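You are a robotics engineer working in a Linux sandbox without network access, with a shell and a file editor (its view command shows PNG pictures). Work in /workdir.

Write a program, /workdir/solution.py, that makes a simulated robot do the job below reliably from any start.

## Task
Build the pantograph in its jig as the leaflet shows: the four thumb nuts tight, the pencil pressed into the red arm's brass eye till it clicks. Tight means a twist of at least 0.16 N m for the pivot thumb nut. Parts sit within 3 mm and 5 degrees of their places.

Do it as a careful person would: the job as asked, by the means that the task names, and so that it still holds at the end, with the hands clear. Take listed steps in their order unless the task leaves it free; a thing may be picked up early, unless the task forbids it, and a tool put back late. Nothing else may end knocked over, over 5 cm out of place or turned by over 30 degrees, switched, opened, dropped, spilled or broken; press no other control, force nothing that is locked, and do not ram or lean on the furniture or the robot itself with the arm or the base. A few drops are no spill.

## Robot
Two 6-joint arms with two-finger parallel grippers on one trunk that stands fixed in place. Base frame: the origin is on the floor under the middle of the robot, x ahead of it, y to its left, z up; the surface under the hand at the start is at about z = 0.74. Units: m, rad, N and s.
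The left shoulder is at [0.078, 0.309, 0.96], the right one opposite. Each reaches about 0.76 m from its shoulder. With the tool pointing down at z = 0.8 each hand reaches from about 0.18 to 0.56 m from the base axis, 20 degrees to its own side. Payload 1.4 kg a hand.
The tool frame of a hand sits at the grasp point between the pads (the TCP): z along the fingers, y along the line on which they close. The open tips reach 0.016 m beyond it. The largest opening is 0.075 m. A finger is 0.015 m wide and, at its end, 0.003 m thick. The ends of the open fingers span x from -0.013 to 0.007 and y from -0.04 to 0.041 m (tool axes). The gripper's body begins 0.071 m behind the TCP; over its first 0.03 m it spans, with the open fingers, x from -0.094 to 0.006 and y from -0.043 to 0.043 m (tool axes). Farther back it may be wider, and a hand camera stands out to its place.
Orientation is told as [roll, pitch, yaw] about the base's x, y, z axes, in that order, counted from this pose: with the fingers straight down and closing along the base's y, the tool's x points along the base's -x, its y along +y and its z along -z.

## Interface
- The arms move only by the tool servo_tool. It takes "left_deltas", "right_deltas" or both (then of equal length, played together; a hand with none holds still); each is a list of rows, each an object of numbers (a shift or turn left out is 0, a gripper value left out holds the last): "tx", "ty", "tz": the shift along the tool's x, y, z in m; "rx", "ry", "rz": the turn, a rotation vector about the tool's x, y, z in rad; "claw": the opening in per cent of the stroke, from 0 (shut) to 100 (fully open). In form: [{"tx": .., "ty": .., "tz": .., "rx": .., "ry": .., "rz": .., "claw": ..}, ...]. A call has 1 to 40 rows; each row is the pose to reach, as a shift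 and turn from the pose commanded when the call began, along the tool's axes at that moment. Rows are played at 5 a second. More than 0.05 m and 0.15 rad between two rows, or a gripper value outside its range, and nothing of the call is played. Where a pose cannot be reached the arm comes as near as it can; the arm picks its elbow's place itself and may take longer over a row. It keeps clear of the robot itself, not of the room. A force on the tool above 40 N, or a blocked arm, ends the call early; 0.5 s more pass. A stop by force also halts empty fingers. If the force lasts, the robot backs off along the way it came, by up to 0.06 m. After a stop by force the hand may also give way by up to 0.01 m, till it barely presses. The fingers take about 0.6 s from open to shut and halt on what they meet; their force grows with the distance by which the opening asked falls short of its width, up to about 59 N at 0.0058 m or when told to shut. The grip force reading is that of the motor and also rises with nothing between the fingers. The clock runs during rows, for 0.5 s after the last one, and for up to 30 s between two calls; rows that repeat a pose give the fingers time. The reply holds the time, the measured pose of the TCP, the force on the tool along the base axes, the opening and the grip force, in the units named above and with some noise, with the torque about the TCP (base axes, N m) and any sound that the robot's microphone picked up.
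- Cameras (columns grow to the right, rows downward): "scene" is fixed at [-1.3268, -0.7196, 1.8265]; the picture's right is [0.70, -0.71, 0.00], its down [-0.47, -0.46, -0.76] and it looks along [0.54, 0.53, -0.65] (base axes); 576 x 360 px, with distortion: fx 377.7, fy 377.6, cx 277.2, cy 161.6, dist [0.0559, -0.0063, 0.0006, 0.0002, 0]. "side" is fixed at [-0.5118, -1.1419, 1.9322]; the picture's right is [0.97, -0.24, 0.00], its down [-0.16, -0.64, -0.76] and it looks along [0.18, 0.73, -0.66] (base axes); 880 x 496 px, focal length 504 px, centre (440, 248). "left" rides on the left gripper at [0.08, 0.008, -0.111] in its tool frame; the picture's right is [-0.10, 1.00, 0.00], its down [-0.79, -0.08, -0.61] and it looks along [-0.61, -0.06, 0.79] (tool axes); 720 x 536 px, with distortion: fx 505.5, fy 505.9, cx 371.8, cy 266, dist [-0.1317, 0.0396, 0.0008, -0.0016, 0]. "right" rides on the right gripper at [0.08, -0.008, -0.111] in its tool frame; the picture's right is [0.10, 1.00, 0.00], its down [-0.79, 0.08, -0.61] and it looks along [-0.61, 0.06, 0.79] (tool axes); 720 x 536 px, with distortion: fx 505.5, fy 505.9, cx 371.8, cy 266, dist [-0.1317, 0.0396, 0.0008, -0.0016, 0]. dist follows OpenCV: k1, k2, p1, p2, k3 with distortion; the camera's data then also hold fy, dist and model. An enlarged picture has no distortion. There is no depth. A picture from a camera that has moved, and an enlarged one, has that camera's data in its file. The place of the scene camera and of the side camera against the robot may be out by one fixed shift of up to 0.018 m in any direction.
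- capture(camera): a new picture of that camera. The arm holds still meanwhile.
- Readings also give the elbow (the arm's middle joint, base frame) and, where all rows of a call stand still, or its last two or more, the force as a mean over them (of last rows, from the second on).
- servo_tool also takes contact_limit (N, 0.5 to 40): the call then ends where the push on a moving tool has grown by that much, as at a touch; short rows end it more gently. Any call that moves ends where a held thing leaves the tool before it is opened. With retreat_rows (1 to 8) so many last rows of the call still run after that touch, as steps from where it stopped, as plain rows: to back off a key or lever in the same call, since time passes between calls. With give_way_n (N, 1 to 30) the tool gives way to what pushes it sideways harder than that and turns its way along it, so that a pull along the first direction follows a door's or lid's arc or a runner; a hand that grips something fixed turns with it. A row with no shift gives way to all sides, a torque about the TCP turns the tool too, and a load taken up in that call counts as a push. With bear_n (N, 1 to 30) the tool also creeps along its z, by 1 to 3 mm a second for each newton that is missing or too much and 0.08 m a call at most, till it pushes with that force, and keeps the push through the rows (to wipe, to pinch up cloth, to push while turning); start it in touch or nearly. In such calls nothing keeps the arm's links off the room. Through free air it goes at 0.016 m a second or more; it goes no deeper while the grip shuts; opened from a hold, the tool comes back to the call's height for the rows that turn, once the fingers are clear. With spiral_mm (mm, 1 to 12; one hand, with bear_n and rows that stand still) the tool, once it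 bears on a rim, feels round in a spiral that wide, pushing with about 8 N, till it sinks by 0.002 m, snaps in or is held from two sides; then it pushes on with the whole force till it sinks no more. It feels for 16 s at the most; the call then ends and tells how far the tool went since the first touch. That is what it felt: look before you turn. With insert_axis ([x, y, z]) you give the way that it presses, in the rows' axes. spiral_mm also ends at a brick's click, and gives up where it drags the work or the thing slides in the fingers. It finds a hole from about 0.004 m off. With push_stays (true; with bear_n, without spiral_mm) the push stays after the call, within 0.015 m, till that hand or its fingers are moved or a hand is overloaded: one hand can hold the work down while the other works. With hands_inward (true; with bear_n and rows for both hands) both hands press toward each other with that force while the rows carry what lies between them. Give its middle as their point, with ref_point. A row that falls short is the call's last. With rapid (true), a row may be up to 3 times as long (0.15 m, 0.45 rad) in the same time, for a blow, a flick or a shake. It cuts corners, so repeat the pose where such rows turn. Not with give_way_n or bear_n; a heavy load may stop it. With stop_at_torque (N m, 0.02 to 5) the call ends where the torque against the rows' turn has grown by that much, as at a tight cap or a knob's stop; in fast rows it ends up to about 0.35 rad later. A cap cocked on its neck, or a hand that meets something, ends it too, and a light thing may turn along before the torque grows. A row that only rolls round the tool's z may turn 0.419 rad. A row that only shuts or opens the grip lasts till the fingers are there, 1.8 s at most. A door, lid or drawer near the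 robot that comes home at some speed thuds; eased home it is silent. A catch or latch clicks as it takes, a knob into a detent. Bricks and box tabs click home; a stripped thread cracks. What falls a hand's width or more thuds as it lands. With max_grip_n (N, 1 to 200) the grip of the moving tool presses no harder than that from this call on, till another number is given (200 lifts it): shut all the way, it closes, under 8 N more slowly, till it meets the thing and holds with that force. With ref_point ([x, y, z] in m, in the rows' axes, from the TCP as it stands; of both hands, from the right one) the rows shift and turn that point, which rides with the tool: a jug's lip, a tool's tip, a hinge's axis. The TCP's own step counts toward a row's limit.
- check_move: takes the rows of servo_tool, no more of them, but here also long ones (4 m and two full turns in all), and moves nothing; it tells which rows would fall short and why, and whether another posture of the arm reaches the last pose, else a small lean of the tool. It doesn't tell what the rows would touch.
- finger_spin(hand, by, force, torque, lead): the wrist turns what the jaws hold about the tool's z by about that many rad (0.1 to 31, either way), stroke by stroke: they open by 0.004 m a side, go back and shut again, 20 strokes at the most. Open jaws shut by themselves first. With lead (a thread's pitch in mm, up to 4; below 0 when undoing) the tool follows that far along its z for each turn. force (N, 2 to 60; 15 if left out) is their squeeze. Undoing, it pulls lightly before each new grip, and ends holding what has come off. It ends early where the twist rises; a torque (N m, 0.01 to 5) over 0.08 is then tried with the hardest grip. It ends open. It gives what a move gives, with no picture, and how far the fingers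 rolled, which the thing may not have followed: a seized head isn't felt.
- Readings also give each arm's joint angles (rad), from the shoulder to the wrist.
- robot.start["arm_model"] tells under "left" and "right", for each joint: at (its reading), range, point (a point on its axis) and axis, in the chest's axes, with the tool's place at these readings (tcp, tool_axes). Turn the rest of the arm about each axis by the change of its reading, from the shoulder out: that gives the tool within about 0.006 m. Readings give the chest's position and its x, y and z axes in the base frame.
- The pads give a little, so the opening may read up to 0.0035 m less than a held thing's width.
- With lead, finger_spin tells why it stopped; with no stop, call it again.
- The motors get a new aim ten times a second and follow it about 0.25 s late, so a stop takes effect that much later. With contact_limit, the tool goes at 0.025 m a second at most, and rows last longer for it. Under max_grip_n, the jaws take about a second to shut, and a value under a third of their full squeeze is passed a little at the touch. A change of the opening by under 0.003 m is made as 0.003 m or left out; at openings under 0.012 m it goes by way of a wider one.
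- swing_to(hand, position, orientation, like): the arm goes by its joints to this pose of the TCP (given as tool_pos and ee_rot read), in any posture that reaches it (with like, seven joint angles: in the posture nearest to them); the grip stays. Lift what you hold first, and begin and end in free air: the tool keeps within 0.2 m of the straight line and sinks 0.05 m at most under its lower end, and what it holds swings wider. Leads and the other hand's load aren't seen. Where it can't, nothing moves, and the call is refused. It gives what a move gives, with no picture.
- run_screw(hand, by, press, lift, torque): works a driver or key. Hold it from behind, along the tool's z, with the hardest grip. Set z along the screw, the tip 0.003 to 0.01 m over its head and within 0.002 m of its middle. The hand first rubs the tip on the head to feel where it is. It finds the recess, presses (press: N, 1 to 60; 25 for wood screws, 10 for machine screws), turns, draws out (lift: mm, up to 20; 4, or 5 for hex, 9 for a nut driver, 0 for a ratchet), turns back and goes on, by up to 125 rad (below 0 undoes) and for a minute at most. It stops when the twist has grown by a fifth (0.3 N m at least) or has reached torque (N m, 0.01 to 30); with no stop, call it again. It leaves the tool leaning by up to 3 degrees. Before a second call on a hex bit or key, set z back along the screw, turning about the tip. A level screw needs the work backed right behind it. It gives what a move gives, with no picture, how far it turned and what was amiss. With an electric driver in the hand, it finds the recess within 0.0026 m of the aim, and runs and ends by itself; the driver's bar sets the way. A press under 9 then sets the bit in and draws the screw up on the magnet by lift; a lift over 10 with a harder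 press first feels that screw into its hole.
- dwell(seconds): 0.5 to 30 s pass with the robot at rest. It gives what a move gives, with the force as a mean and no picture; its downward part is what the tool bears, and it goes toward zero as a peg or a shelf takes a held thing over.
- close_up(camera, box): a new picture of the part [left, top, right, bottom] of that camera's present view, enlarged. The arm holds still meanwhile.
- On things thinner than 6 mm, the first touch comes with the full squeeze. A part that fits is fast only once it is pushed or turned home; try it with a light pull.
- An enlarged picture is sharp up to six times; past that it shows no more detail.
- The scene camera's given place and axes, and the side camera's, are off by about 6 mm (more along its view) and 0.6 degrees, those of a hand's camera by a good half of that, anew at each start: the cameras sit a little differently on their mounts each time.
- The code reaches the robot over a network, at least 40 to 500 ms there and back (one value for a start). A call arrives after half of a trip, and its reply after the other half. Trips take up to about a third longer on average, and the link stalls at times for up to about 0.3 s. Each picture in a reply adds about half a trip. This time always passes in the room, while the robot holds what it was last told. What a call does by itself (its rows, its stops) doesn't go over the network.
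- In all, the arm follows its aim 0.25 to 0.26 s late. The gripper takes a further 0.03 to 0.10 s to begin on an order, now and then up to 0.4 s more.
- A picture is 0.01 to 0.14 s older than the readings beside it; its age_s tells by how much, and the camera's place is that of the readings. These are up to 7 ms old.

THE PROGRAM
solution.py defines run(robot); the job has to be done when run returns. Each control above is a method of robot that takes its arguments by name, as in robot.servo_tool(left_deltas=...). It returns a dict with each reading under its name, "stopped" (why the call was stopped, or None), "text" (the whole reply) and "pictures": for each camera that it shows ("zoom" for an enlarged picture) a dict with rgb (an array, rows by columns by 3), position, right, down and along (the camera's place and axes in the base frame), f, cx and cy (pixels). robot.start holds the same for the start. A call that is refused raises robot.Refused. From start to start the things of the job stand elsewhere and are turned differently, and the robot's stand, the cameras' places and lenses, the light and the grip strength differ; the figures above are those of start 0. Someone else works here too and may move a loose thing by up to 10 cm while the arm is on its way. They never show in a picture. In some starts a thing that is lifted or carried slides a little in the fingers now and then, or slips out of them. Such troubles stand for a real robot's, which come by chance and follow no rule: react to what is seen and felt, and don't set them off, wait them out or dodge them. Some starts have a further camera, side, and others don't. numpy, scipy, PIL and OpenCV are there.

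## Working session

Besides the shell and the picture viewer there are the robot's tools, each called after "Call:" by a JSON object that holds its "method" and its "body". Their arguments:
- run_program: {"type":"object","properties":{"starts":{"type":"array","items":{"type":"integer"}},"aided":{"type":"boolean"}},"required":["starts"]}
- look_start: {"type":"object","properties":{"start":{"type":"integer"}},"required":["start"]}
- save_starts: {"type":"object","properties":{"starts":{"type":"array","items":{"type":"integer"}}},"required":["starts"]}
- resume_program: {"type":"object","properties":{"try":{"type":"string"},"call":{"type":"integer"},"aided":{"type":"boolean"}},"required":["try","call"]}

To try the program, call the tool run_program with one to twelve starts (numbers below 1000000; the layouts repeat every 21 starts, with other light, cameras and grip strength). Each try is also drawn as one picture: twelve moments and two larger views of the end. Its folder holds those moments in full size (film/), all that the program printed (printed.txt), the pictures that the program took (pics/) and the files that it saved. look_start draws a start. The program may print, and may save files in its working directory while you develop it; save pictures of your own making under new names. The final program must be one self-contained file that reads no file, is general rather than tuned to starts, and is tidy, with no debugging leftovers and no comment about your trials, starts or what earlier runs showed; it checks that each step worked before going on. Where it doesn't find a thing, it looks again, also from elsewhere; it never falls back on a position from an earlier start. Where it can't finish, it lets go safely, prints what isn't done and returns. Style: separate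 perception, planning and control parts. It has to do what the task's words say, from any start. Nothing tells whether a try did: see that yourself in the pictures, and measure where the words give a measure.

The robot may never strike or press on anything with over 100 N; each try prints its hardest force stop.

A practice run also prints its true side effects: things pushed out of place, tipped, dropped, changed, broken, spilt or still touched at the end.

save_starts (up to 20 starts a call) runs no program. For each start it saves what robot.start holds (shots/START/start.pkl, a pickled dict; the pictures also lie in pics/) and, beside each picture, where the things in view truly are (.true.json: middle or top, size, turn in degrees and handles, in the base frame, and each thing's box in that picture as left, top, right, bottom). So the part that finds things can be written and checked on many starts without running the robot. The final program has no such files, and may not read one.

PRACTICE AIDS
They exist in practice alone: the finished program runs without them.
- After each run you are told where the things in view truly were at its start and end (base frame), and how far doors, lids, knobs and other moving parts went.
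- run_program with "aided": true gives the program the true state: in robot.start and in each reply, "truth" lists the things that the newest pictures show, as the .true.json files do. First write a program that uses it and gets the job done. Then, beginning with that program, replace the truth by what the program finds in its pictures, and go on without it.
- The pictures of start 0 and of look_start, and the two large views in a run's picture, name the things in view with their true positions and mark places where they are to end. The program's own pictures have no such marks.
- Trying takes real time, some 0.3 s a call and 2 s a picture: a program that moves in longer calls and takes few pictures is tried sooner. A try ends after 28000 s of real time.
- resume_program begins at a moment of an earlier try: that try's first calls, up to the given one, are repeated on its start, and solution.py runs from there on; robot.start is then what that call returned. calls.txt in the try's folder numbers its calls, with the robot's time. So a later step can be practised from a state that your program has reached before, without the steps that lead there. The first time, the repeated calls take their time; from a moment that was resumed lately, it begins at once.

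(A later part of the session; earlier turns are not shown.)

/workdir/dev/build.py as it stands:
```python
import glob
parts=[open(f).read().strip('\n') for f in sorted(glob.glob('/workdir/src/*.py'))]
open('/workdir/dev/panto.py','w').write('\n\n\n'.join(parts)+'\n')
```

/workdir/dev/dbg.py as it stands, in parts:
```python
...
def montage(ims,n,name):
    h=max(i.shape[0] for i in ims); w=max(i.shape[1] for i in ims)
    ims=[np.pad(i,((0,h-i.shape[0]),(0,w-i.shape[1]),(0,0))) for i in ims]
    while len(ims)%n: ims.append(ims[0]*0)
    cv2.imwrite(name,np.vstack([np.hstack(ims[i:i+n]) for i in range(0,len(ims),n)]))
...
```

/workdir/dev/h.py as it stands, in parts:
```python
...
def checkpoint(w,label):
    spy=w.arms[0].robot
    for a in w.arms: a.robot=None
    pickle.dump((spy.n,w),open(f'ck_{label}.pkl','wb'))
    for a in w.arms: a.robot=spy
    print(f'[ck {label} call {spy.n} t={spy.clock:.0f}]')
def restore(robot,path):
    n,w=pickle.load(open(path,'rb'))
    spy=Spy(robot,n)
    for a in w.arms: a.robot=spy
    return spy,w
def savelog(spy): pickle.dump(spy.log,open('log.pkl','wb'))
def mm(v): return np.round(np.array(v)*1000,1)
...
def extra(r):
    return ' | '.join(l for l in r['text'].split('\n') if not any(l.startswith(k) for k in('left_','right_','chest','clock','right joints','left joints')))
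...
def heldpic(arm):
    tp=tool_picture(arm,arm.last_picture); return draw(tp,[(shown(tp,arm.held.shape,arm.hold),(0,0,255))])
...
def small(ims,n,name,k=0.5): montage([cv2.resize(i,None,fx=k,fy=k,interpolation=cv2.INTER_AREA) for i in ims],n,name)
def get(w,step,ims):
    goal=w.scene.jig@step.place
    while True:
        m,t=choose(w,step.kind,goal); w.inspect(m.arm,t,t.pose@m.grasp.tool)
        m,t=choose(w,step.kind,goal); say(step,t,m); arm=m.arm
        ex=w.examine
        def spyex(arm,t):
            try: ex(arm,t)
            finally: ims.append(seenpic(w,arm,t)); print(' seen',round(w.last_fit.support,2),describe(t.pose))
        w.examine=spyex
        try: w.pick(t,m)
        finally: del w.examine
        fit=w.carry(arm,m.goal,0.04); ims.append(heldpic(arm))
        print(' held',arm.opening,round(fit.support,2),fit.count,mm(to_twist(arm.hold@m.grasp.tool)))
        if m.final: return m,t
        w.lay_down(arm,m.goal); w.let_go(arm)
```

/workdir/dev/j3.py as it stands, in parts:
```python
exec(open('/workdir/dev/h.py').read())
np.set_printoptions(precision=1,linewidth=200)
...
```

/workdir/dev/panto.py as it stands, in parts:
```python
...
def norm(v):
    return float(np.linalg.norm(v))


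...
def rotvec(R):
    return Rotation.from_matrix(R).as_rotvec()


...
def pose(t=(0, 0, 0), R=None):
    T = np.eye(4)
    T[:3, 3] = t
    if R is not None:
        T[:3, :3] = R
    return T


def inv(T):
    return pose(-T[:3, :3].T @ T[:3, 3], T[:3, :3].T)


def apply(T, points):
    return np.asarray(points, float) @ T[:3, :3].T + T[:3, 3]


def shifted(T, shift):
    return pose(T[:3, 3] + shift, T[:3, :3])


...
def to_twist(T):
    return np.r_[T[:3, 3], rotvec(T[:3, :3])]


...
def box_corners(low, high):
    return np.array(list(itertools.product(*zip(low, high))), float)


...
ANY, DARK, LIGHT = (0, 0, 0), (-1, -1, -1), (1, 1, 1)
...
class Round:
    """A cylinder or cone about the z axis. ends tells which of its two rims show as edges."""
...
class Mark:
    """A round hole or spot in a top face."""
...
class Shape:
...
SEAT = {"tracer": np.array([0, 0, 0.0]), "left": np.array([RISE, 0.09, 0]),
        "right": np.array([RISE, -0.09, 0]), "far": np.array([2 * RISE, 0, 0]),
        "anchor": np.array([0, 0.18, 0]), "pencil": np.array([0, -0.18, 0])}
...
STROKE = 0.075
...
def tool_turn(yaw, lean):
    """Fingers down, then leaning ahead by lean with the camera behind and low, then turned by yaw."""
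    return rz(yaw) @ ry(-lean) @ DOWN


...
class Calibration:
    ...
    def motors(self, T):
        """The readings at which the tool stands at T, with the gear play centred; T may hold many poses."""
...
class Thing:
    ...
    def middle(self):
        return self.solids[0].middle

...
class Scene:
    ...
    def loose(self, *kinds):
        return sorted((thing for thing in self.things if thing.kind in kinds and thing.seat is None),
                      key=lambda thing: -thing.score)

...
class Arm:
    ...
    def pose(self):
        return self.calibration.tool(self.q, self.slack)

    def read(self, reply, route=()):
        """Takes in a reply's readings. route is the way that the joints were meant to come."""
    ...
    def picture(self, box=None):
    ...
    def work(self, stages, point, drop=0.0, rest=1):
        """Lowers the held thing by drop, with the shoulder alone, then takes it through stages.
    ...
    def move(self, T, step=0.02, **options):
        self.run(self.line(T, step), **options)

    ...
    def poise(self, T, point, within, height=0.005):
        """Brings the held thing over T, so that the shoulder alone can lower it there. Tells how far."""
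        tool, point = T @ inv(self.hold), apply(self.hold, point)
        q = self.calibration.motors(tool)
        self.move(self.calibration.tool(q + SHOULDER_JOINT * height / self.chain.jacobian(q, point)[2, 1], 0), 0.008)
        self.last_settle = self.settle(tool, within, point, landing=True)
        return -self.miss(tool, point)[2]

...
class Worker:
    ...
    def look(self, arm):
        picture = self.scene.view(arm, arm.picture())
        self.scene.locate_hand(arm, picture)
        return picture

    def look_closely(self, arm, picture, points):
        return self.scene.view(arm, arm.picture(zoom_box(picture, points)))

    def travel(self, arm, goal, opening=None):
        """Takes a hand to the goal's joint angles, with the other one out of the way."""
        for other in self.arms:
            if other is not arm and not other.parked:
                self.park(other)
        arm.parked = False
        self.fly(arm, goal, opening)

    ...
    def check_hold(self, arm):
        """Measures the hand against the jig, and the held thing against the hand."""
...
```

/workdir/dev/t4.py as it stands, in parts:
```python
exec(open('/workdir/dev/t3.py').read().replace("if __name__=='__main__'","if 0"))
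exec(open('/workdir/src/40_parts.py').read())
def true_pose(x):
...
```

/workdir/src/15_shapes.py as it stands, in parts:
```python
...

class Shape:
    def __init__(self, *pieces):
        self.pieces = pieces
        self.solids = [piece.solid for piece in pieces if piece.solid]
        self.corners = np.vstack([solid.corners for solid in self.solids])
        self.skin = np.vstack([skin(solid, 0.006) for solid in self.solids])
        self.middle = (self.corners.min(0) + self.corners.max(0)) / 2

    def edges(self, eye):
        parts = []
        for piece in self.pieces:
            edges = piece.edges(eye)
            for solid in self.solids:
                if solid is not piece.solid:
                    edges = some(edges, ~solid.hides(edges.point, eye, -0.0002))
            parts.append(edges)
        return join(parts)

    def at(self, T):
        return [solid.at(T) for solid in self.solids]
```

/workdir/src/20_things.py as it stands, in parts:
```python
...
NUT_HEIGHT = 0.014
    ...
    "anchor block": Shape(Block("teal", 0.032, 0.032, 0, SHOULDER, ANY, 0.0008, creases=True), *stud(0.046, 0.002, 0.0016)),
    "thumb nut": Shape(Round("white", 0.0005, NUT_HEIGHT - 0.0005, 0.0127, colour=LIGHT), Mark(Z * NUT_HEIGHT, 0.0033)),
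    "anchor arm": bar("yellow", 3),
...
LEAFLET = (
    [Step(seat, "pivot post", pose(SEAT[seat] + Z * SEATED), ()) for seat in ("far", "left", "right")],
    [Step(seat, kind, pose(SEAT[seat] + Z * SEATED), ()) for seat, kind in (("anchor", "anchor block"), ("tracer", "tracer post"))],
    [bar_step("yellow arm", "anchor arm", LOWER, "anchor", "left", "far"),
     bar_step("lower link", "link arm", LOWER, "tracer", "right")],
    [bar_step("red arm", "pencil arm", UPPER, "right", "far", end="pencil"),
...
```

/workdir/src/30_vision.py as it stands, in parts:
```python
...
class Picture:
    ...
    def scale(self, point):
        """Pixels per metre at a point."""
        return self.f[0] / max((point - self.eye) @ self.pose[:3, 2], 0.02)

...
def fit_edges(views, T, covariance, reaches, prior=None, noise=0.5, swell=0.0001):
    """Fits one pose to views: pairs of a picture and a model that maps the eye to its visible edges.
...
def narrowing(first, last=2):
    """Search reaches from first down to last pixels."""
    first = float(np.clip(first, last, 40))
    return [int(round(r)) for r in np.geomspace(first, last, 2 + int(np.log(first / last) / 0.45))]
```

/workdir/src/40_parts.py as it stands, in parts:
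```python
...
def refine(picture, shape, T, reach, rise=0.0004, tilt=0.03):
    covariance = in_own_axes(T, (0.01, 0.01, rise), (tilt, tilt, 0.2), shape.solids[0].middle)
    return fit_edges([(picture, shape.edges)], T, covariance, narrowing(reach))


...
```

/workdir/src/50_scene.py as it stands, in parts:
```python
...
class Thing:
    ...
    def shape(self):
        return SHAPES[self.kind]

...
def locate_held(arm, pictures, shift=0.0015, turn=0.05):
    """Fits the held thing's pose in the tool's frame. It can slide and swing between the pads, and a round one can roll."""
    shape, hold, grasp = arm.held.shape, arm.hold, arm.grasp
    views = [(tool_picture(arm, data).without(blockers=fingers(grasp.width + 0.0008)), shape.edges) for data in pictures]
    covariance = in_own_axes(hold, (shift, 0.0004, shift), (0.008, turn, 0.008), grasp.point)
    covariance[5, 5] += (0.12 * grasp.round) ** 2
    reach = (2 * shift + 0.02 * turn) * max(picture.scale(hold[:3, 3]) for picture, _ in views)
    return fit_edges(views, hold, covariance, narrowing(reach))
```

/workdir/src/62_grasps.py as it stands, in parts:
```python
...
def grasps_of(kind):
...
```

Call:
{"method": "resume_program", "body": {"try": "runs/023_start1", "call": 396, "aided": true}}

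```text
start 1: the program ran to its end; ended at 568 s after 7 calls; force stops 0; side effects: none; picture: runs/024_start1/film.png
truly, at the start (base frame, m): pivot post middle [0.662, -0.073, 0.767], turned -110.0 degrees; tracer post middle [0.331, -0.348, 0.749], turned 130.0 degrees; pivot post middle [0.404, -0.282, 0.767], turned -15.0 degrees; pivot post middle [0.644, -0.43, 0.767], turned -164.0 degrees; anchor block middle [0.619, -0.208, 0.763], turned -94.0 degrees; anchor arm middle [0.414, 0.329, 0.759], turned 166.0 degrees; link arm middle [0.424, 0.368, 0.759], turned 166.0 degrees; pencil arm middle [0.433, 0.407, 0.759], turned 166.0 degrees; link arm middle [0.442, 0.446, 0.759], turned 166.0 degrees; pivot thumb nut middle [0.371, -0.326, 0.747], turned 71.0 degrees; pivot thumb nut middle [0.301, -0.415, 0.747], turned -74.0 degrees; pivot thumb nut middle [0.51, -0.214, 0.747], turned 128.0 degrees; pivot thumb nut middle [0.734, -0.313, 0.747], turned -58.0 degrees; pantograph pencil middle [0.457, -0.427, 0.783], turned -82.0 degrees; arm rest middle [0.428, 0.388, 0.748], turned -104.0 degrees; post holder middle [0.515, -0.305, 0.749], turned -90.0 degrees
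truly, at the end (base frame, m): pivot post middle [0.45, -0.06, 0.771], turned -90.0 degrees; tracer post middle [0.343, 0.03, 0.771], turned 0.0 degrees; pivot post middle [0.557, 0.03, 0.771], turned 0.0 degrees; pivot post middle [0.45, 0.12, 0.771], turned -90.0 degrees; anchor block middle [0.343, 0.21, 0.767], turned 0.0 degrees; anchor arm middle [0.449, 0.12, 0.777], turned 140.0 degrees; link arm middle [0.396, -0.015, 0.777], turned 140.0 degrees; pencil arm middle [0.451, -0.06, 0.783], turned -140.0 degrees; link arm middle [0.396, 0.075, 0.783], turned -140.0 degrees; pivot thumb nut middle [0.3, -0.344, 0.747], turned -74.0 degrees; pivot thumb nut middle [0.51, -0.214, 0.747], turned 128.0 degrees; pivot thumb nut middle [0.734, -0.313, 0.747], turned -58.0 degrees; pantograph pencil middle [0.457, -0.427, 0.783], turned -82.0 degrees; pencil stand middle [0.457, -0.427, 0.762], turned -82.0 degrees; post holder middle [0.515, -0.305, 0.749], turned -90.0 degrees; side upright middle [0.46, 0.635, 0.845], turned -90.0 degrees
tracer nut right final 2.1 0.026 [ 297.4 -346.6  757.5] lean 0 yaw -14 -> [341.7  38.2 804. ] lean 0 yaw 45
 seen 0.07 [ 299.4 -347.1  739.5] yaw 1 tilt 0.4
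Traceback (most recent call last):
  File "solution.py", line 7, in run
    m,t=get(w,step,ims); arm=m.arm; goal=m.goal
        ~~~^^^^^^^^^^^^
  File "<string>", line 66, in get
  File "/workdir/dev/panto.py", line 1770, in pick
    self.examine(arm, thing)
    ~~~~~~~~~~~~^^^^^^^^^^^^
  File "<string>", line 63, in spyex
  File "/workdir/dev/panto.py", line 1762, in examine
    raise Trouble(f"the {thing.kind} is not where it was")
panto.Trouble: the thumb nut is not where it was
```

```bash
cd /workdir; python - <<'EOF'
p='dev/h.py'; s=open(p).read()
s=s.replace("def get(w,step,ims):","""def get(w,step,ims):
    for k in range(3):
        try: return get1(w,step,ims)
        except Trouble as e:
            print('TROUBLE',e)
            for a in w.arms:
                if not a.parked: a.move(shifted(a.pose,Z*0.04))
def get1(w,step,ims):""")
open(p,'w').write(s)
EOF
```

```text
(no output)
```

Call:
{"method": "resume_program", "body": {"try": "runs/023_start1", "call": 396, "aided": true}}

```text
start 1: the program ran to its end; ended at 585 s after 22 calls; force stops 0; side effects: none; picture: runs/025_start1/film.png
truly, at the start (base frame, m): pivot post middle [0.662, -0.073, 0.767], turned -110.0 degrees; tracer post middle [0.331, -0.348, 0.749], turned 130.0 degrees; pivot post middle [0.404, -0.282, 0.767], turned -15.0 degrees; pivot post middle [0.644, -0.43, 0.767], turned -164.0 degrees; anchor block middle [0.619, -0.208, 0.763], turned -94.0 degrees; anchor arm middle [0.414, 0.329, 0.759], turned 166.0 degrees; link arm middle [0.424, 0.368, 0.759], turned 166.0 degrees; pencil arm middle [0.433, 0.407, 0.759], turned 166.0 degrees; link arm middle [0.442, 0.446, 0.759], turned 166.0 degrees; pivot thumb nut middle [0.371, -0.326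, 0.747], turned 71.0 degrees; pivot thumb nut middle [0.301, -0.415, 0.747], turned -74.0 degrees; pivot thumb nut middle [0.51, -0.214, 0.747], turned 128.0 degrees; pivot thumb nut middle [0.734, -0.313, 0.747], turned -58.0 degrees; pantograph pencil middle [0.457, -0.427, 0.783], turned -82.0 degrees; arm rest middle [0.428, 0.388, 0.748], turned -104.0 degrees; post holder middle [0.515, -0.305, 0.749], turned -90.0 degrees
truly, at the end (base frame, m): pivot post middle [0.45, -0.06, 0.771], turned -90.0 degrees; tracer post middle [0.343, 0.03, 0.771], turned 0.0 degrees; pivot post middle [0.557, 0.03, 0.771], turned 0.0 degrees; pivot post middle [0.45, 0.12, 0.771], turned -90.0 degrees; anchor block middle [0.343, 0.21, 0.767], turned 0.0 degrees; anchor arm middle [0.449, 0.12, 0.777], turned 140.0 degrees; link arm middle [0.396, -0.015, 0.777], turned 140.0 degrees; pencil arm middle [0.451, -0.06, 0.783], turned -140.0 degrees; link arm middle [0.396, 0.075, 0.783], turned -140.0 degrees; pivot thumb nut middle [0.371, -0.326, 0.747], turned 71.0 degrees; pivot thumb nut middle [0.3, -0.344, 0.747], turned -74.0 degrees; pivot thumb nut middle [0.51, -0.214, 0.747], turned 128.0 degrees; pivot thumb nut middle [0.734, -0.313, 0.747], turned -58.0 degrees; pantograph pencil middle [0.457, -0.427, 0.783], turned -82.0 degrees; pencil stand middle [0.457, -0.427, 0.762], turned -82.0 degrees; post holder middle [0.515, -0.305, 0.749], turned -90.0 degrees
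tracer nut right final 2.1 0.026 [ 297.7 -346.5  757.5] lean 1 yaw -16 -> [341.7  38.2 804. ] lean 0 yaw 45
 seen 0.05 [ 299.9 -347.3  739.5] yaw -1 tilt 0.5
TROUBLE the thumb nut is not where it was
tracer nut right final 2.1 0.026 [ 297.5 -334.5  757.5] lean 0 yaw -14 -> [341.7  38.2 804. ] lean 0 yaw 45
 seen 0.47 [ 299.6 -335.1  739.5] yaw 1 tilt 0.3
TROUBLE the thumb nut is not where it was
tracer nut right final 2.1 0.026 [ 297.4 -334.7  757.5] lean 0 yaw -14 -> [341.7  38.2 804. ] lean 0 yaw 45
 seen 0.34 [ 299.5 -335.1  739.5] yaw 1 tilt 0.5
TROUBLE the thumb nut is not where it was
Traceback (most recent call last):
  File "solution.py", line 7, in run
    m,t=get(w,step,ims); arm=m.arm; goal=m.goal
    ^^^
TypeError: cannot unpack non-iterable NoneType object
```

View /workdir/runs/025_start1/m.png

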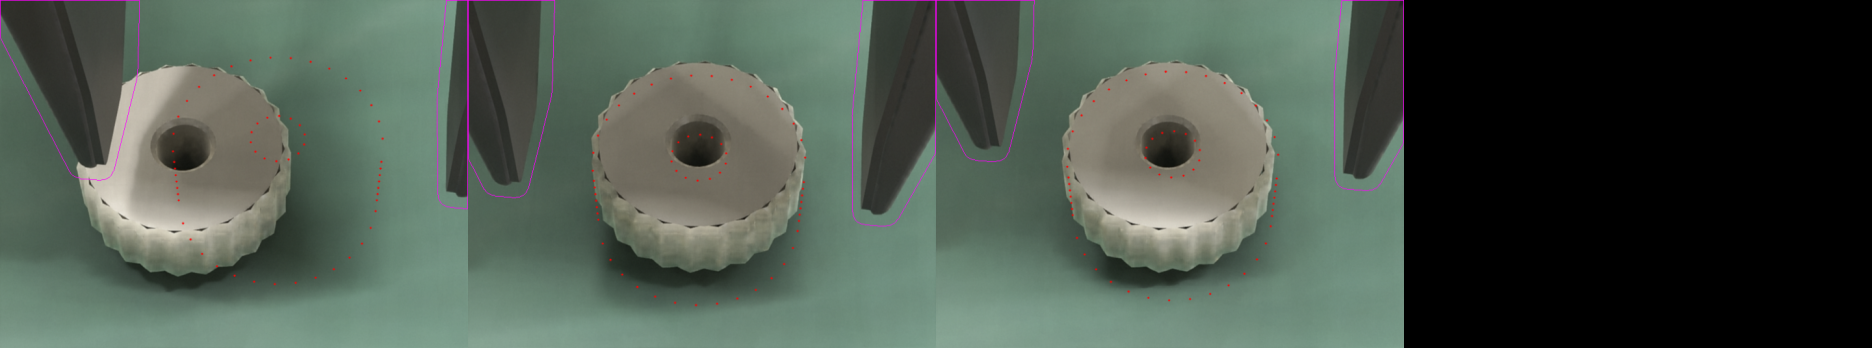

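```bash
cd /workdir; cat > solution.py <<'EOF'
exec(open('/workdir/dev/h.py').read())
def run(robot):
    spy,w=restore(robot,'/workdir/runs/023_start1/ck_upper_link.pkl'); S=w.scene; ims=[]; keep=[]
    arm=w.arms[0]
    def shot(p,yaw,lean,off,size,tag):
        T=pose(p+off,tool_turn(yaw,lean))
        w.travel(arm,arm.calibration.motors(shifted(T,Z*0.04)),STROKE); arm.move(T)
        pic=w.look(arm); z=w.look_closely(arm,pic,p+box_corners(-np.array(size),size))
        keep.append((tag,p,z.pose.copy(),arm.last_picture)); ims.append(cv2.resize(z.rgb[::-1,::-1,::-1],(720,536)))
    try:
        nut=min(S.loose('thumb nut'),key=lambda t:norm(t.middle[:2]-(0.51,-0.21)))
        shot(nut.middle,0.1,0.95,np.array([-0.03,0,0.035]),(.012,.012,.008),'nut')
        shot(nut.middle,0.1,0.45,np.array([0,0,0.03]),(.012,.012,.008),'nut')
        pen=S.loose('pencil in stand')[0]; p=apply(pen.pose,Z*0.055)
        shot(p,-0.3,0.9,np.array([-0.03,0.01,0.035]),(.015,.015,.03),'pen')
        shot(p,-0.3,0.2,np.array([0,0,0.045]),(.015,.015,.03),'pen')
        p=apply(S.jig,SEAT['pencil']+Z*0.023)
        shot(p,0.2,0.95,np.array([-0.035,-0.007,0.025]),(.015,.015,.02),'eye')
        shot(p,0.2,0.3,np.array([0,0,0.025]),(.012,.012,.006),'eye')
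        shot(p,0.2,-0.4,np.array([0.03,0.006,0.025]),(.012,.012,.006),'eye')
        p=apply(S.jig,SEAT['right']+Z*0.03)
        shot(p,0.2,0.95,np.array([-0.02,-0.007,0.025]),(.008,.008,.008),'stud')
    except Exception:
        traceback.print_exc(file=sys.stdout)
    pickle.dump((keep,S.jig),open('keep.pkl','wb'))
    montage(ims,3,'m.png'); savelog(spy)
EOF
```

```text
(no output)
```

Call:
{"method": "resume_program", "body": {"try": "runs/023_start1", "call": 396, "aided": true}}

```text
start 1: the program ran to its end; ended at 600 s after 33 calls; force stops 0; side effects: none; picture: runs/026_start1/film.png
truly, at the start (base frame, m): pivot post middle [0.662, -0.073, 0.767], turned -110.0 degrees; tracer post middle [0.331, -0.348, 0.749], turned 130.0 degrees; pivot post middle [0.404, -0.282, 0.767], turned -15.0 degrees; pivot post middle [0.644, -0.43, 0.767], turned -164.0 degrees; anchor block middle [0.619, -0.208, 0.763], turned -94.0 degrees; anchor arm middle [0.414, 0.329, 0.759], turned 166.0 degrees; link arm middle [0.424, 0.368, 0.759], turned 166.0 degrees; pencil arm middle [0.433, 0.407, 0.759], turned 166.0 degrees; link arm middle [0.442, 0.446, 0.759], turned 166.0 degrees; pivot thumb nut middle [0.371, -0.326, 0.747], turned 71.0 degrees; pivot thumb nut middle [0.301, -0.415, 0.747], turned -74.0 degrees; pivot thumb nut middle [0.51, -0.214, 0.747], turned 128.0 degrees; pivot thumb nut middle [0.734, -0.313, 0.747], turned -58.0 degrees; pantograph pencil middle [0.457, -0.427, 0.783], turned -82.0 degrees; arm rest middle [0.428, 0.388, 0.748], turned -104.0 degrees; post holder middle [0.515, -0.305, 0.749], turned -90.0 degrees
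truly, at the end (base frame, m): pivot post middle [0.45, -0.06, 0.771], turned -90.0 degrees; tracer post middle [0.343, 0.03, 0.771], turned 0.0 degrees; pivot post middle [0.557, 0.03, 0.771], turned 0.0 degrees; pivot post middle [0.45, 0.12, 0.771], turned -90.0 degrees; anchor block middle [0.343, 0.21, 0.767], turned 0.0 degrees; anchor arm middle [0.449, 0.12, 0.777], turned 140.0 degrees; link arm middle [0.396, -0.015, 0.777], turned 140.0 degrees; pencil arm middle [0.451, -0.06, 0.783], turned -140.0 degrees; link arm middle [0.396, 0.075, 0.783], turned -140.0 degrees; pivot thumb nut middle [0.371, -0.326, 0.747], turned 71.0 degrees; pivot thumb nut middle [0.301, -0.415, 0.747], turned -74.0 degrees; pivot thumb nut middle [0.439, -0.216, 0.747], turned 112.0 degrees; pivot thumb nut middle [0.734, -0.313, 0.747], turned -58.0 degrees; pantograph pencil middle [0.457, -0.427, 0.783], turned -82.0 degrees; post holder middle [0.515, -0.305, 0.749], turned -90.0 degrees; side upright middle [0.46, 0.635, 0.845], turned -90.0 degrees
```

View /workdir/runs/026_start1/m.png

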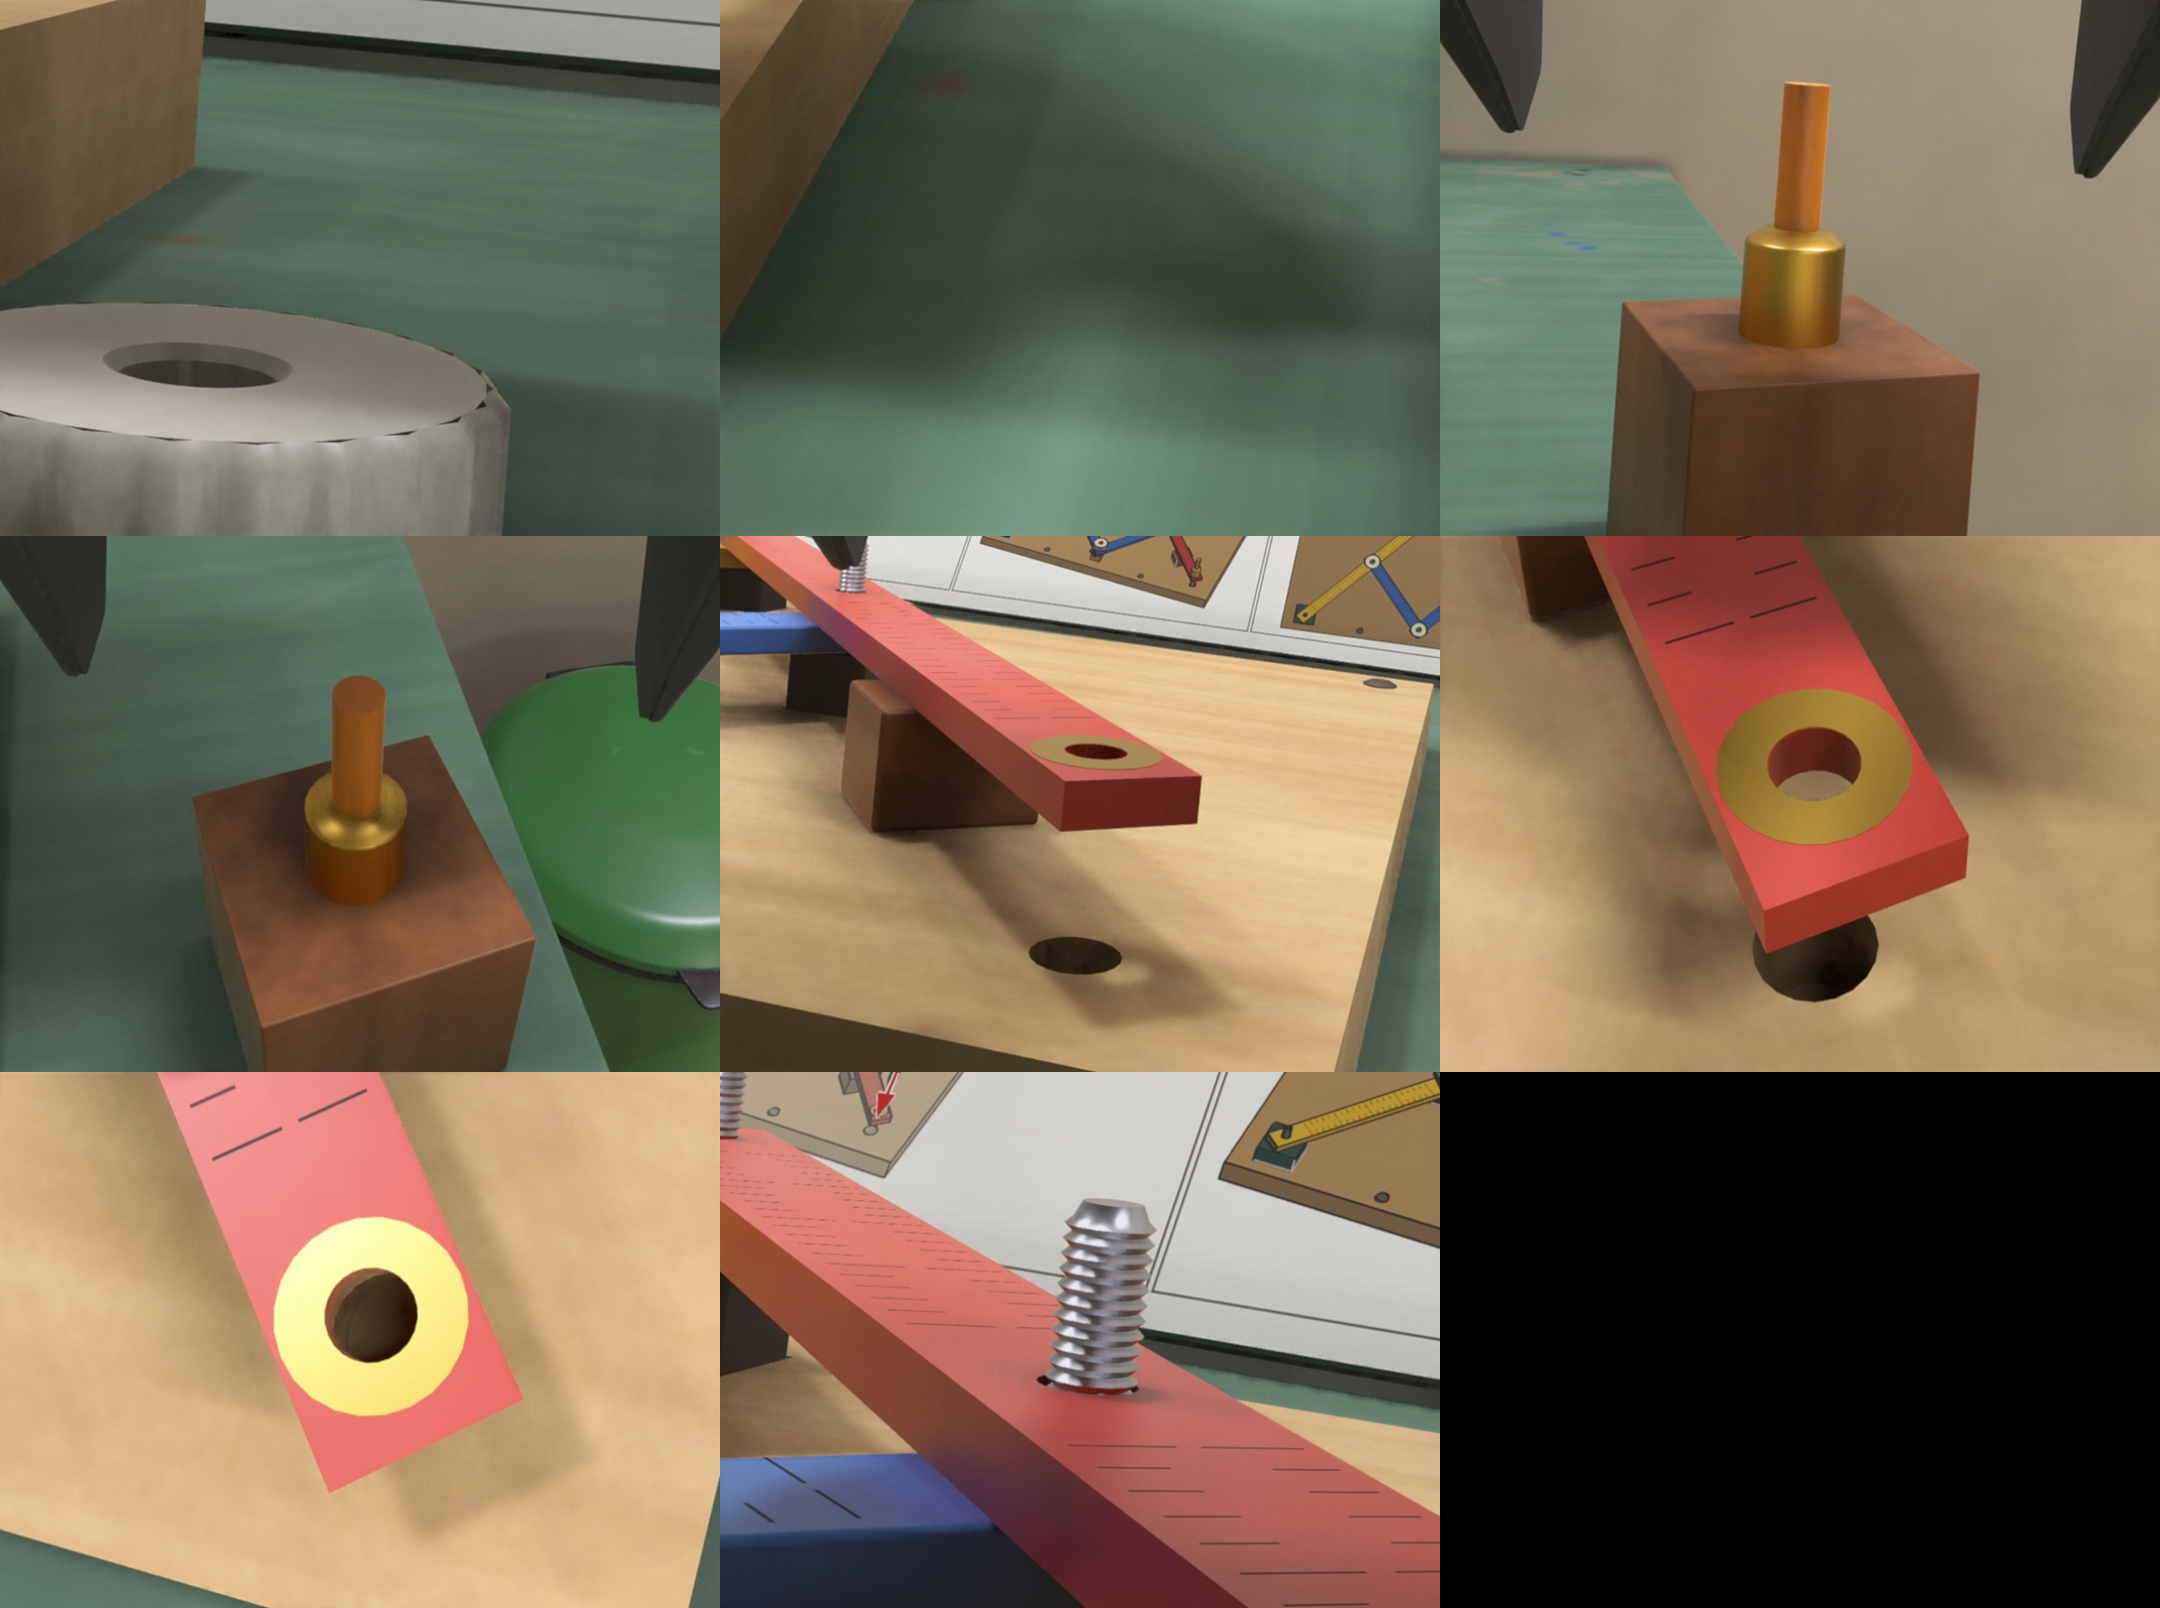

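```bash
cd /workdir; ls runs/026_start1/pics | head -40; cat dev/dbg.py; python - <<'EOF'
import cv2,glob
fs=sorted(glob.glob('/workdir/runs/026_start1/pics/*right*.png'))
ims=[cv2.imread(f)[::-1,::-1] for f in fs[:3]]
import numpy as np
cv2.imwrite('/workdir/m1.png',np.hstack(ims))
EOF
```

```text
442_left.json
442_left.png
446_right.json
446_right.png
447_zoom.json
447_zoom.png
450_right.json
450_right.png
451_zoom.json
451_zoom.png
454_right.json
454_right.png
455_zoom.json
455_zoom.png
458_right.json
458_right.png
459_zoom.json
459_zoom.png
463_right.json
463_right.png
464_zoom.json
464_zoom.png
467_right.json
467_right.png
468_zoom.json
468_zoom.png
471_right.json
471_right.png
472_zoom.json
472_zoom.png
475_right.json
475_right.png
476_zoom.json
476_zoom.png
import pickle, json, glob, time, sys, os
np.set_printoptions(precision=1,suppress=True,linewidth=170)
def draw(pic,items,name=None,k=1,mask=True,crop=None):
    im=pic.rgb[...,::-1].copy()
    if mask:
        c,_=cv2.findContours(pic.hidden,cv2.RETR_LIST,cv2.CHAIN_APPROX_NONE); cv2.drawContours(im,c,-1,(255,0,255),1)
    im=cv2.resize(im,None,fx=k,fy=k,interpolation=cv2.INTER_CUBIC)
    for pts,col in items:
        for u,v in (pic.project(pts)+.5)*k-.5:
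            if abs(u)<9000 and abs(v)<9000: cv2.circle(im,(int(u*16),int(v*16)),16,col,-1,cv2.LINE_AA,4)
    if crop is not None:
        u,v=(pic.project(crop[0])*k).astype(int); w=crop[1]; im=np.pad(im,((w,w),(w,w),(0,0))); u=np.clip(u,0,im.shape[1]-2*w); v=np.clip(v,0,im.shape[0]-2*w); im=im[v:v+2*w,u:u+2*w]
    im=im[::-1,::-1].copy()
    if name: cv2.imwrite(name,im)
    return im
def shown(pic,shape,T): return apply(T,shape.edges(apply(inv(T),pic.eye)).point)
def montage(ims,n,name):
    h=max(i.shape[0] for i in ims); w=max(i.shape[1] for i in ims)
    ims=[np.pad(i,((0,h-i.shape[0]),(0,w-i.shape[1]),(0,0))) for i in ims]
    while len(ims)%n: ims.append(ims[0]*0)
    cv2.imwrite(name,np.vstack([np.hstack(ims[i:i+n]) for i in range(0,len(ims),n)]))
def truth(s):
    seen=[]
    for f in glob.glob(f'/workdir/shots/{s}/pics/*.true.json'):
        for x in json.load(open(f))['things']:
            if not any(x['centre']==y['centre'] and x['name']==y['name'] for y in seen): seen.append(x)
    return seen
```

View /workdir/m1.png

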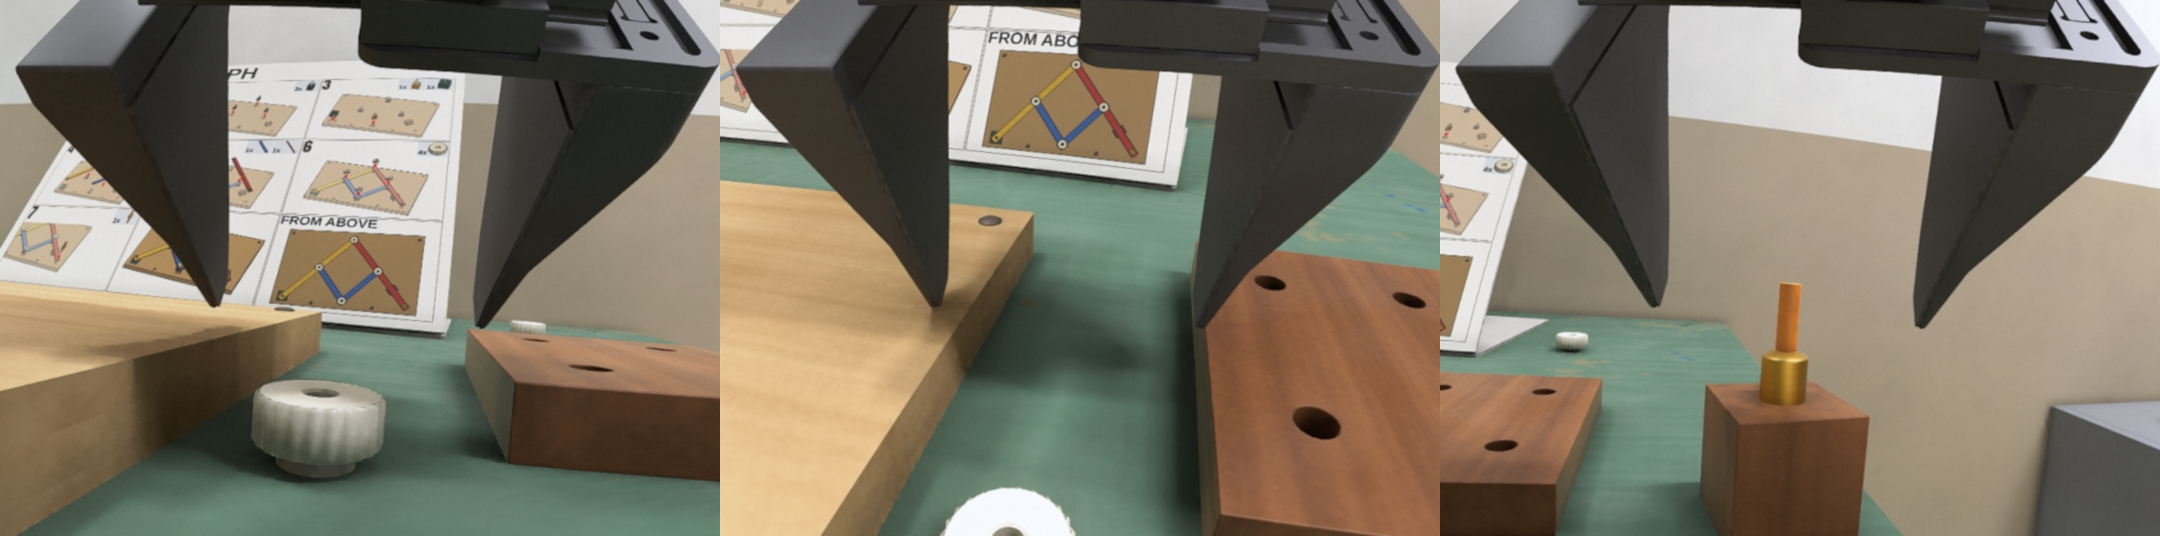

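```bash
cd /workdir; python - <<'EOF'
p='src/20_things.py'; s=open(p).read()
s=s.replace('''Shape(Round("white", 0.0005, NUT_HEIGHT - 0.0005, 0.0127, colour=LIGHT), Mark(Z * NUT_HEIGHT, 0.0033)),''',
'''Shape(Round("white", 0.0044, NUT_HEIGHT - 0.0004, 0.0127), Round("white", 0, 0.0044, 0.008, ends=(True, False)),
                       Mark(Z * NUT_HEIGHT, 0.0034)),''')
open(p,'w').write(s)
EOF
python dev/build.py
cat > solution.py <<'EOF'
exec(open('/workdir/dev/h.py').read())
def run(robot):
    spy,w=restore(robot,'/workdir/runs/023_start1/ck_upper_link.pkl'); S=w.scene; ims=[]
    panto.LEANS=np.radians([0]); grasps_of.cache_clear()
    try:
        step=LEAFLET[4][3]
        m,t=get(w,step,ims); arm=m.arm; goal=m.goal
        checkpoint(w,'held_nut')
        over=shifted(goal,Z*0.012)
        def at(tag):
            T=arm.pose@arm.hold; print(tag,mm(T[:3,3]-over[:3,3]),mm(rotvec(T[:3,:3]@over[:3,:3].T)).round(),arm.opening,arm.force,arm.reply[arm.name+'_ft_torque'],[ (x['centre'],x['yaw'],x['tilt'],x['foot_top_z']) for x in spy.truth if 'nut' in x['name'] and norm(np.array(x['centre'])-goal[:3,3])<0.04])
        arm.move(shifted(over,Z*0.012)@inv(arm.hold)); fit=w.check_hold(arm); ims.append(heldpic(arm)); print(fit.support,mm(to_twist(arm.hold@m.grasp.tool)))
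        drop=arm.poise(over,0*Z,np.r_[.5,.5,1,15,15,50]/1000); at('poised')
        arm.work([(None,-3*Z,3)],0*Z,drop+0.002); w.look(arm); at('landed')
        checkpoint(w,'landed')
        for by in (1,2,3.14,6.28,6.28,12.5,12.5,25,25):
            r=spy.finger_spin(hand=arm.name,by=by,force=15,torque=0.25,lead=1.0); arm.read(r); print(extra(r),r['clock'])
            arm.picture((200,200,560,470)); ims.append(arm.last_picture['rgb'][::-1,::-1,::-1].copy()); at(f'spun {by}')
    except Exception:
        traceback.print_exc(file=sys.stdout)
    small([cv2.resize(i,(720,536)) for i in ims],4,'m.png',0.65); savelog(spy)
EOF
```

```text
(no output)
```

Call:
{"method": "resume_program", "body": {"try": "runs/023_start1", "call": 396, "aided": true}}

```text
start 1: the program ran to its end; ended at 586 s after 22 calls; force stops 0; side effects: none; picture: runs/027_start1/film.png
truly, at the start (base frame, m): pivot post middle [0.662, -0.073, 0.767], turned -110.0 degrees; tracer post middle [0.331, -0.348, 0.749], turned 130.0 degrees; pivot post middle [0.404, -0.282, 0.767], turned -15.0 degrees; pivot post middle [0.644, -0.43, 0.767], turned -164.0 degrees; anchor block middle [0.619, -0.208, 0.763], turned -94.0 degrees; anchor arm middle [0.414, 0.329, 0.759], turned 166.0 degrees; link arm middle [0.424, 0.368, 0.759], turned 166.0 degrees; pencil arm middle [0.433, 0.407, 0.759], turned 166.0 degrees; link arm middle [0.442, 0.446, 0.759], turned 166.0 degrees; pivot thumb nut middle [0.371, -0.326, 0.747], turned 71.0 degrees; pivot thumb nut middle [0.301, -0.415, 0.747], turned -74.0 degrees; pivot thumb nut middle [0.51, -0.214, 0.747], turned 128.0 degrees; pivot thumb nut middle [0.734, -0.313, 0.747], turned -58.0 degrees; pantograph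 pencil middle [0.457, -0.427, 0.783], turned -82.0 degrees; arm rest middle [0.428, 0.388, 0.748], turned -104.0 degrees; post holder middle [0.515, -0.305, 0.749], turned -90.0 degrees
truly, at the end (base frame, m): pivot post middle [0.45, -0.06, 0.771], turned -90.0 degrees; tracer post middle [0.343, 0.03, 0.771], turned 0.0 degrees; pivot post middle [0.557, 0.03, 0.771], turned 0.0 degrees; pivot post middle [0.45, 0.12, 0.771], turned -90.0 degrees; anchor block middle [0.343, 0.21, 0.767], turned 0.0 degrees; anchor arm middle [0.449, 0.12, 0.777], turned 140.0 degrees; link arm middle [0.396, -0.015, 0.777], turned 140.0 degrees; pencil arm middle [0.451, -0.06, 0.783], turned -140.0 degrees; link arm middle [0.396, 0.075, 0.783], turned -140.0 degrees; pivot thumb nut middle [0.371, -0.326, 0.747], turned 71.0 degrees; pivot thumb nut middle [0.3, -0.344, 0.747], turned -74.0 degrees; pivot thumb nut middle [0.734, -0.313, 0.747], turned -58.0 degrees; pantograph pencil middle [0.457, -0.427, 0.783], turned -82.0 degrees; pencil stand middle [0.457, -0.427, 0.762], turned -82.0 degrees; post holder middle [0.515, -0.305, 0.749], turned -90.0 degrees; side upright middle [0.46, 0.635, 0.845], turned -90.0 degrees
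tracer nut right final 2.1 0.026 [ 298.5 -405.   758. ] lean 1 yaw -30 -> [341.7  38.2 804. ] lean 0 yaw 45
 seen 0.0 [ 300.5 -406.1  740. ] yaw -0 tilt 0.6
TROUBLE the thumb nut is not where it was
tracer nut right final 2.1 0.026 [ 297.2 -334.8  758. ] lean 0 yaw -15 -> [341.7  38.2 804. ] lean 0 yaw 45
 seen 0.45 [ 299.3 -335.5  740. ] yaw 0 tilt 0.4
TROUBLE the thumb nut is not where it was
tracer nut right final 2.1 0.026 [ 368.3 -317.1  758. ] lean 1 yaw -0 -> [341.7  38.2 804. ] lean 0 yaw 45
 seen 0.24 [ 370.3 -317.1  740. ] yaw -0 tilt 0.5
TROUBLE the thumb nut is not where it was
Traceback (most recent call last):
  File "solution.py", line 7, in run
    m,t=get(w,step,ims); arm=m.arm; goal=m.goal
    ^^^
TypeError: cannot unpack non-iterable NoneType object
```

View /workdir/runs/027_start1/m.png

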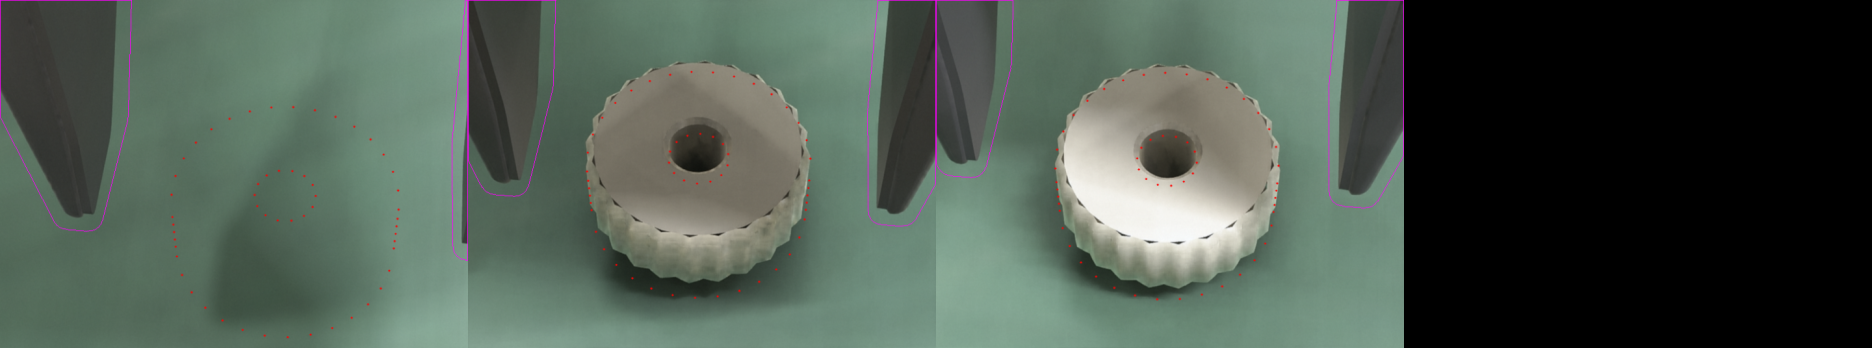

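```bash
cd /workdir; python - <<'EOF'
p='src/15_shapes.py'; s=open(p).read()
s=s.replace('''class Shape:
    def __init__(self, *pieces):
        self.pieces = pieces
''','''class Shape:
    """Pieces that make up a thing. Its true edges may lie off theirs by the roughness."""

    def __init__(self, *pieces, roughness=0.00012):
        self.pieces, self.roughness = pieces, roughness
''')
open(p,'w').write(s)
p='src/20_things.py'; s=open(p).read()
s=s.replace("Mark(Z * NUT_HEIGHT, 0.0034)),","Mark(Z * NUT_HEIGHT, 0.0034), roughness=0.00045),")
open(p,'w').write(s)
p='src/30_vision.py'; s=open(p).read()
s=s.replace('''    first = float(np.clip(first, last, 40))
''','''    last = float(np.clip(last, 2, 20))
    first = float(np.clip(first, last, 50))
''')
open(p,'w').write(s)
p='src/40_parts.py'; s=open(p).read()
s=s.replace("    return fit_edges([(picture, shape.edges)], T, covariance, narrowing(reach))",
"    return fit_edges([(picture, shape.edges)], T, covariance, narrowing(reach, 3 * shape.roughness * picture.scale(T[:3, 3])))")
open(p,'w').write(s)
p='src/50_scene.py'; s=open(p).read()
s=s.replace('''    reach = (2 * shift + 0.02 * turn) * max(picture.scale(hold[:3, 3]) for picture, _ in views)
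    return fit_edges(views, hold, covariance, narrowing(reach))''','''    scale = max(picture.scale(hold[:3, 3]) for picture, _ in views)
    return fit_edges(views, hold, covariance, narrowing((2 * shift + 0.02 * turn) * scale, 3 * shape.roughness * scale))''')
open(p,'w').write(s)
EOF
python dev/build.py
```

```text
(no output)
```

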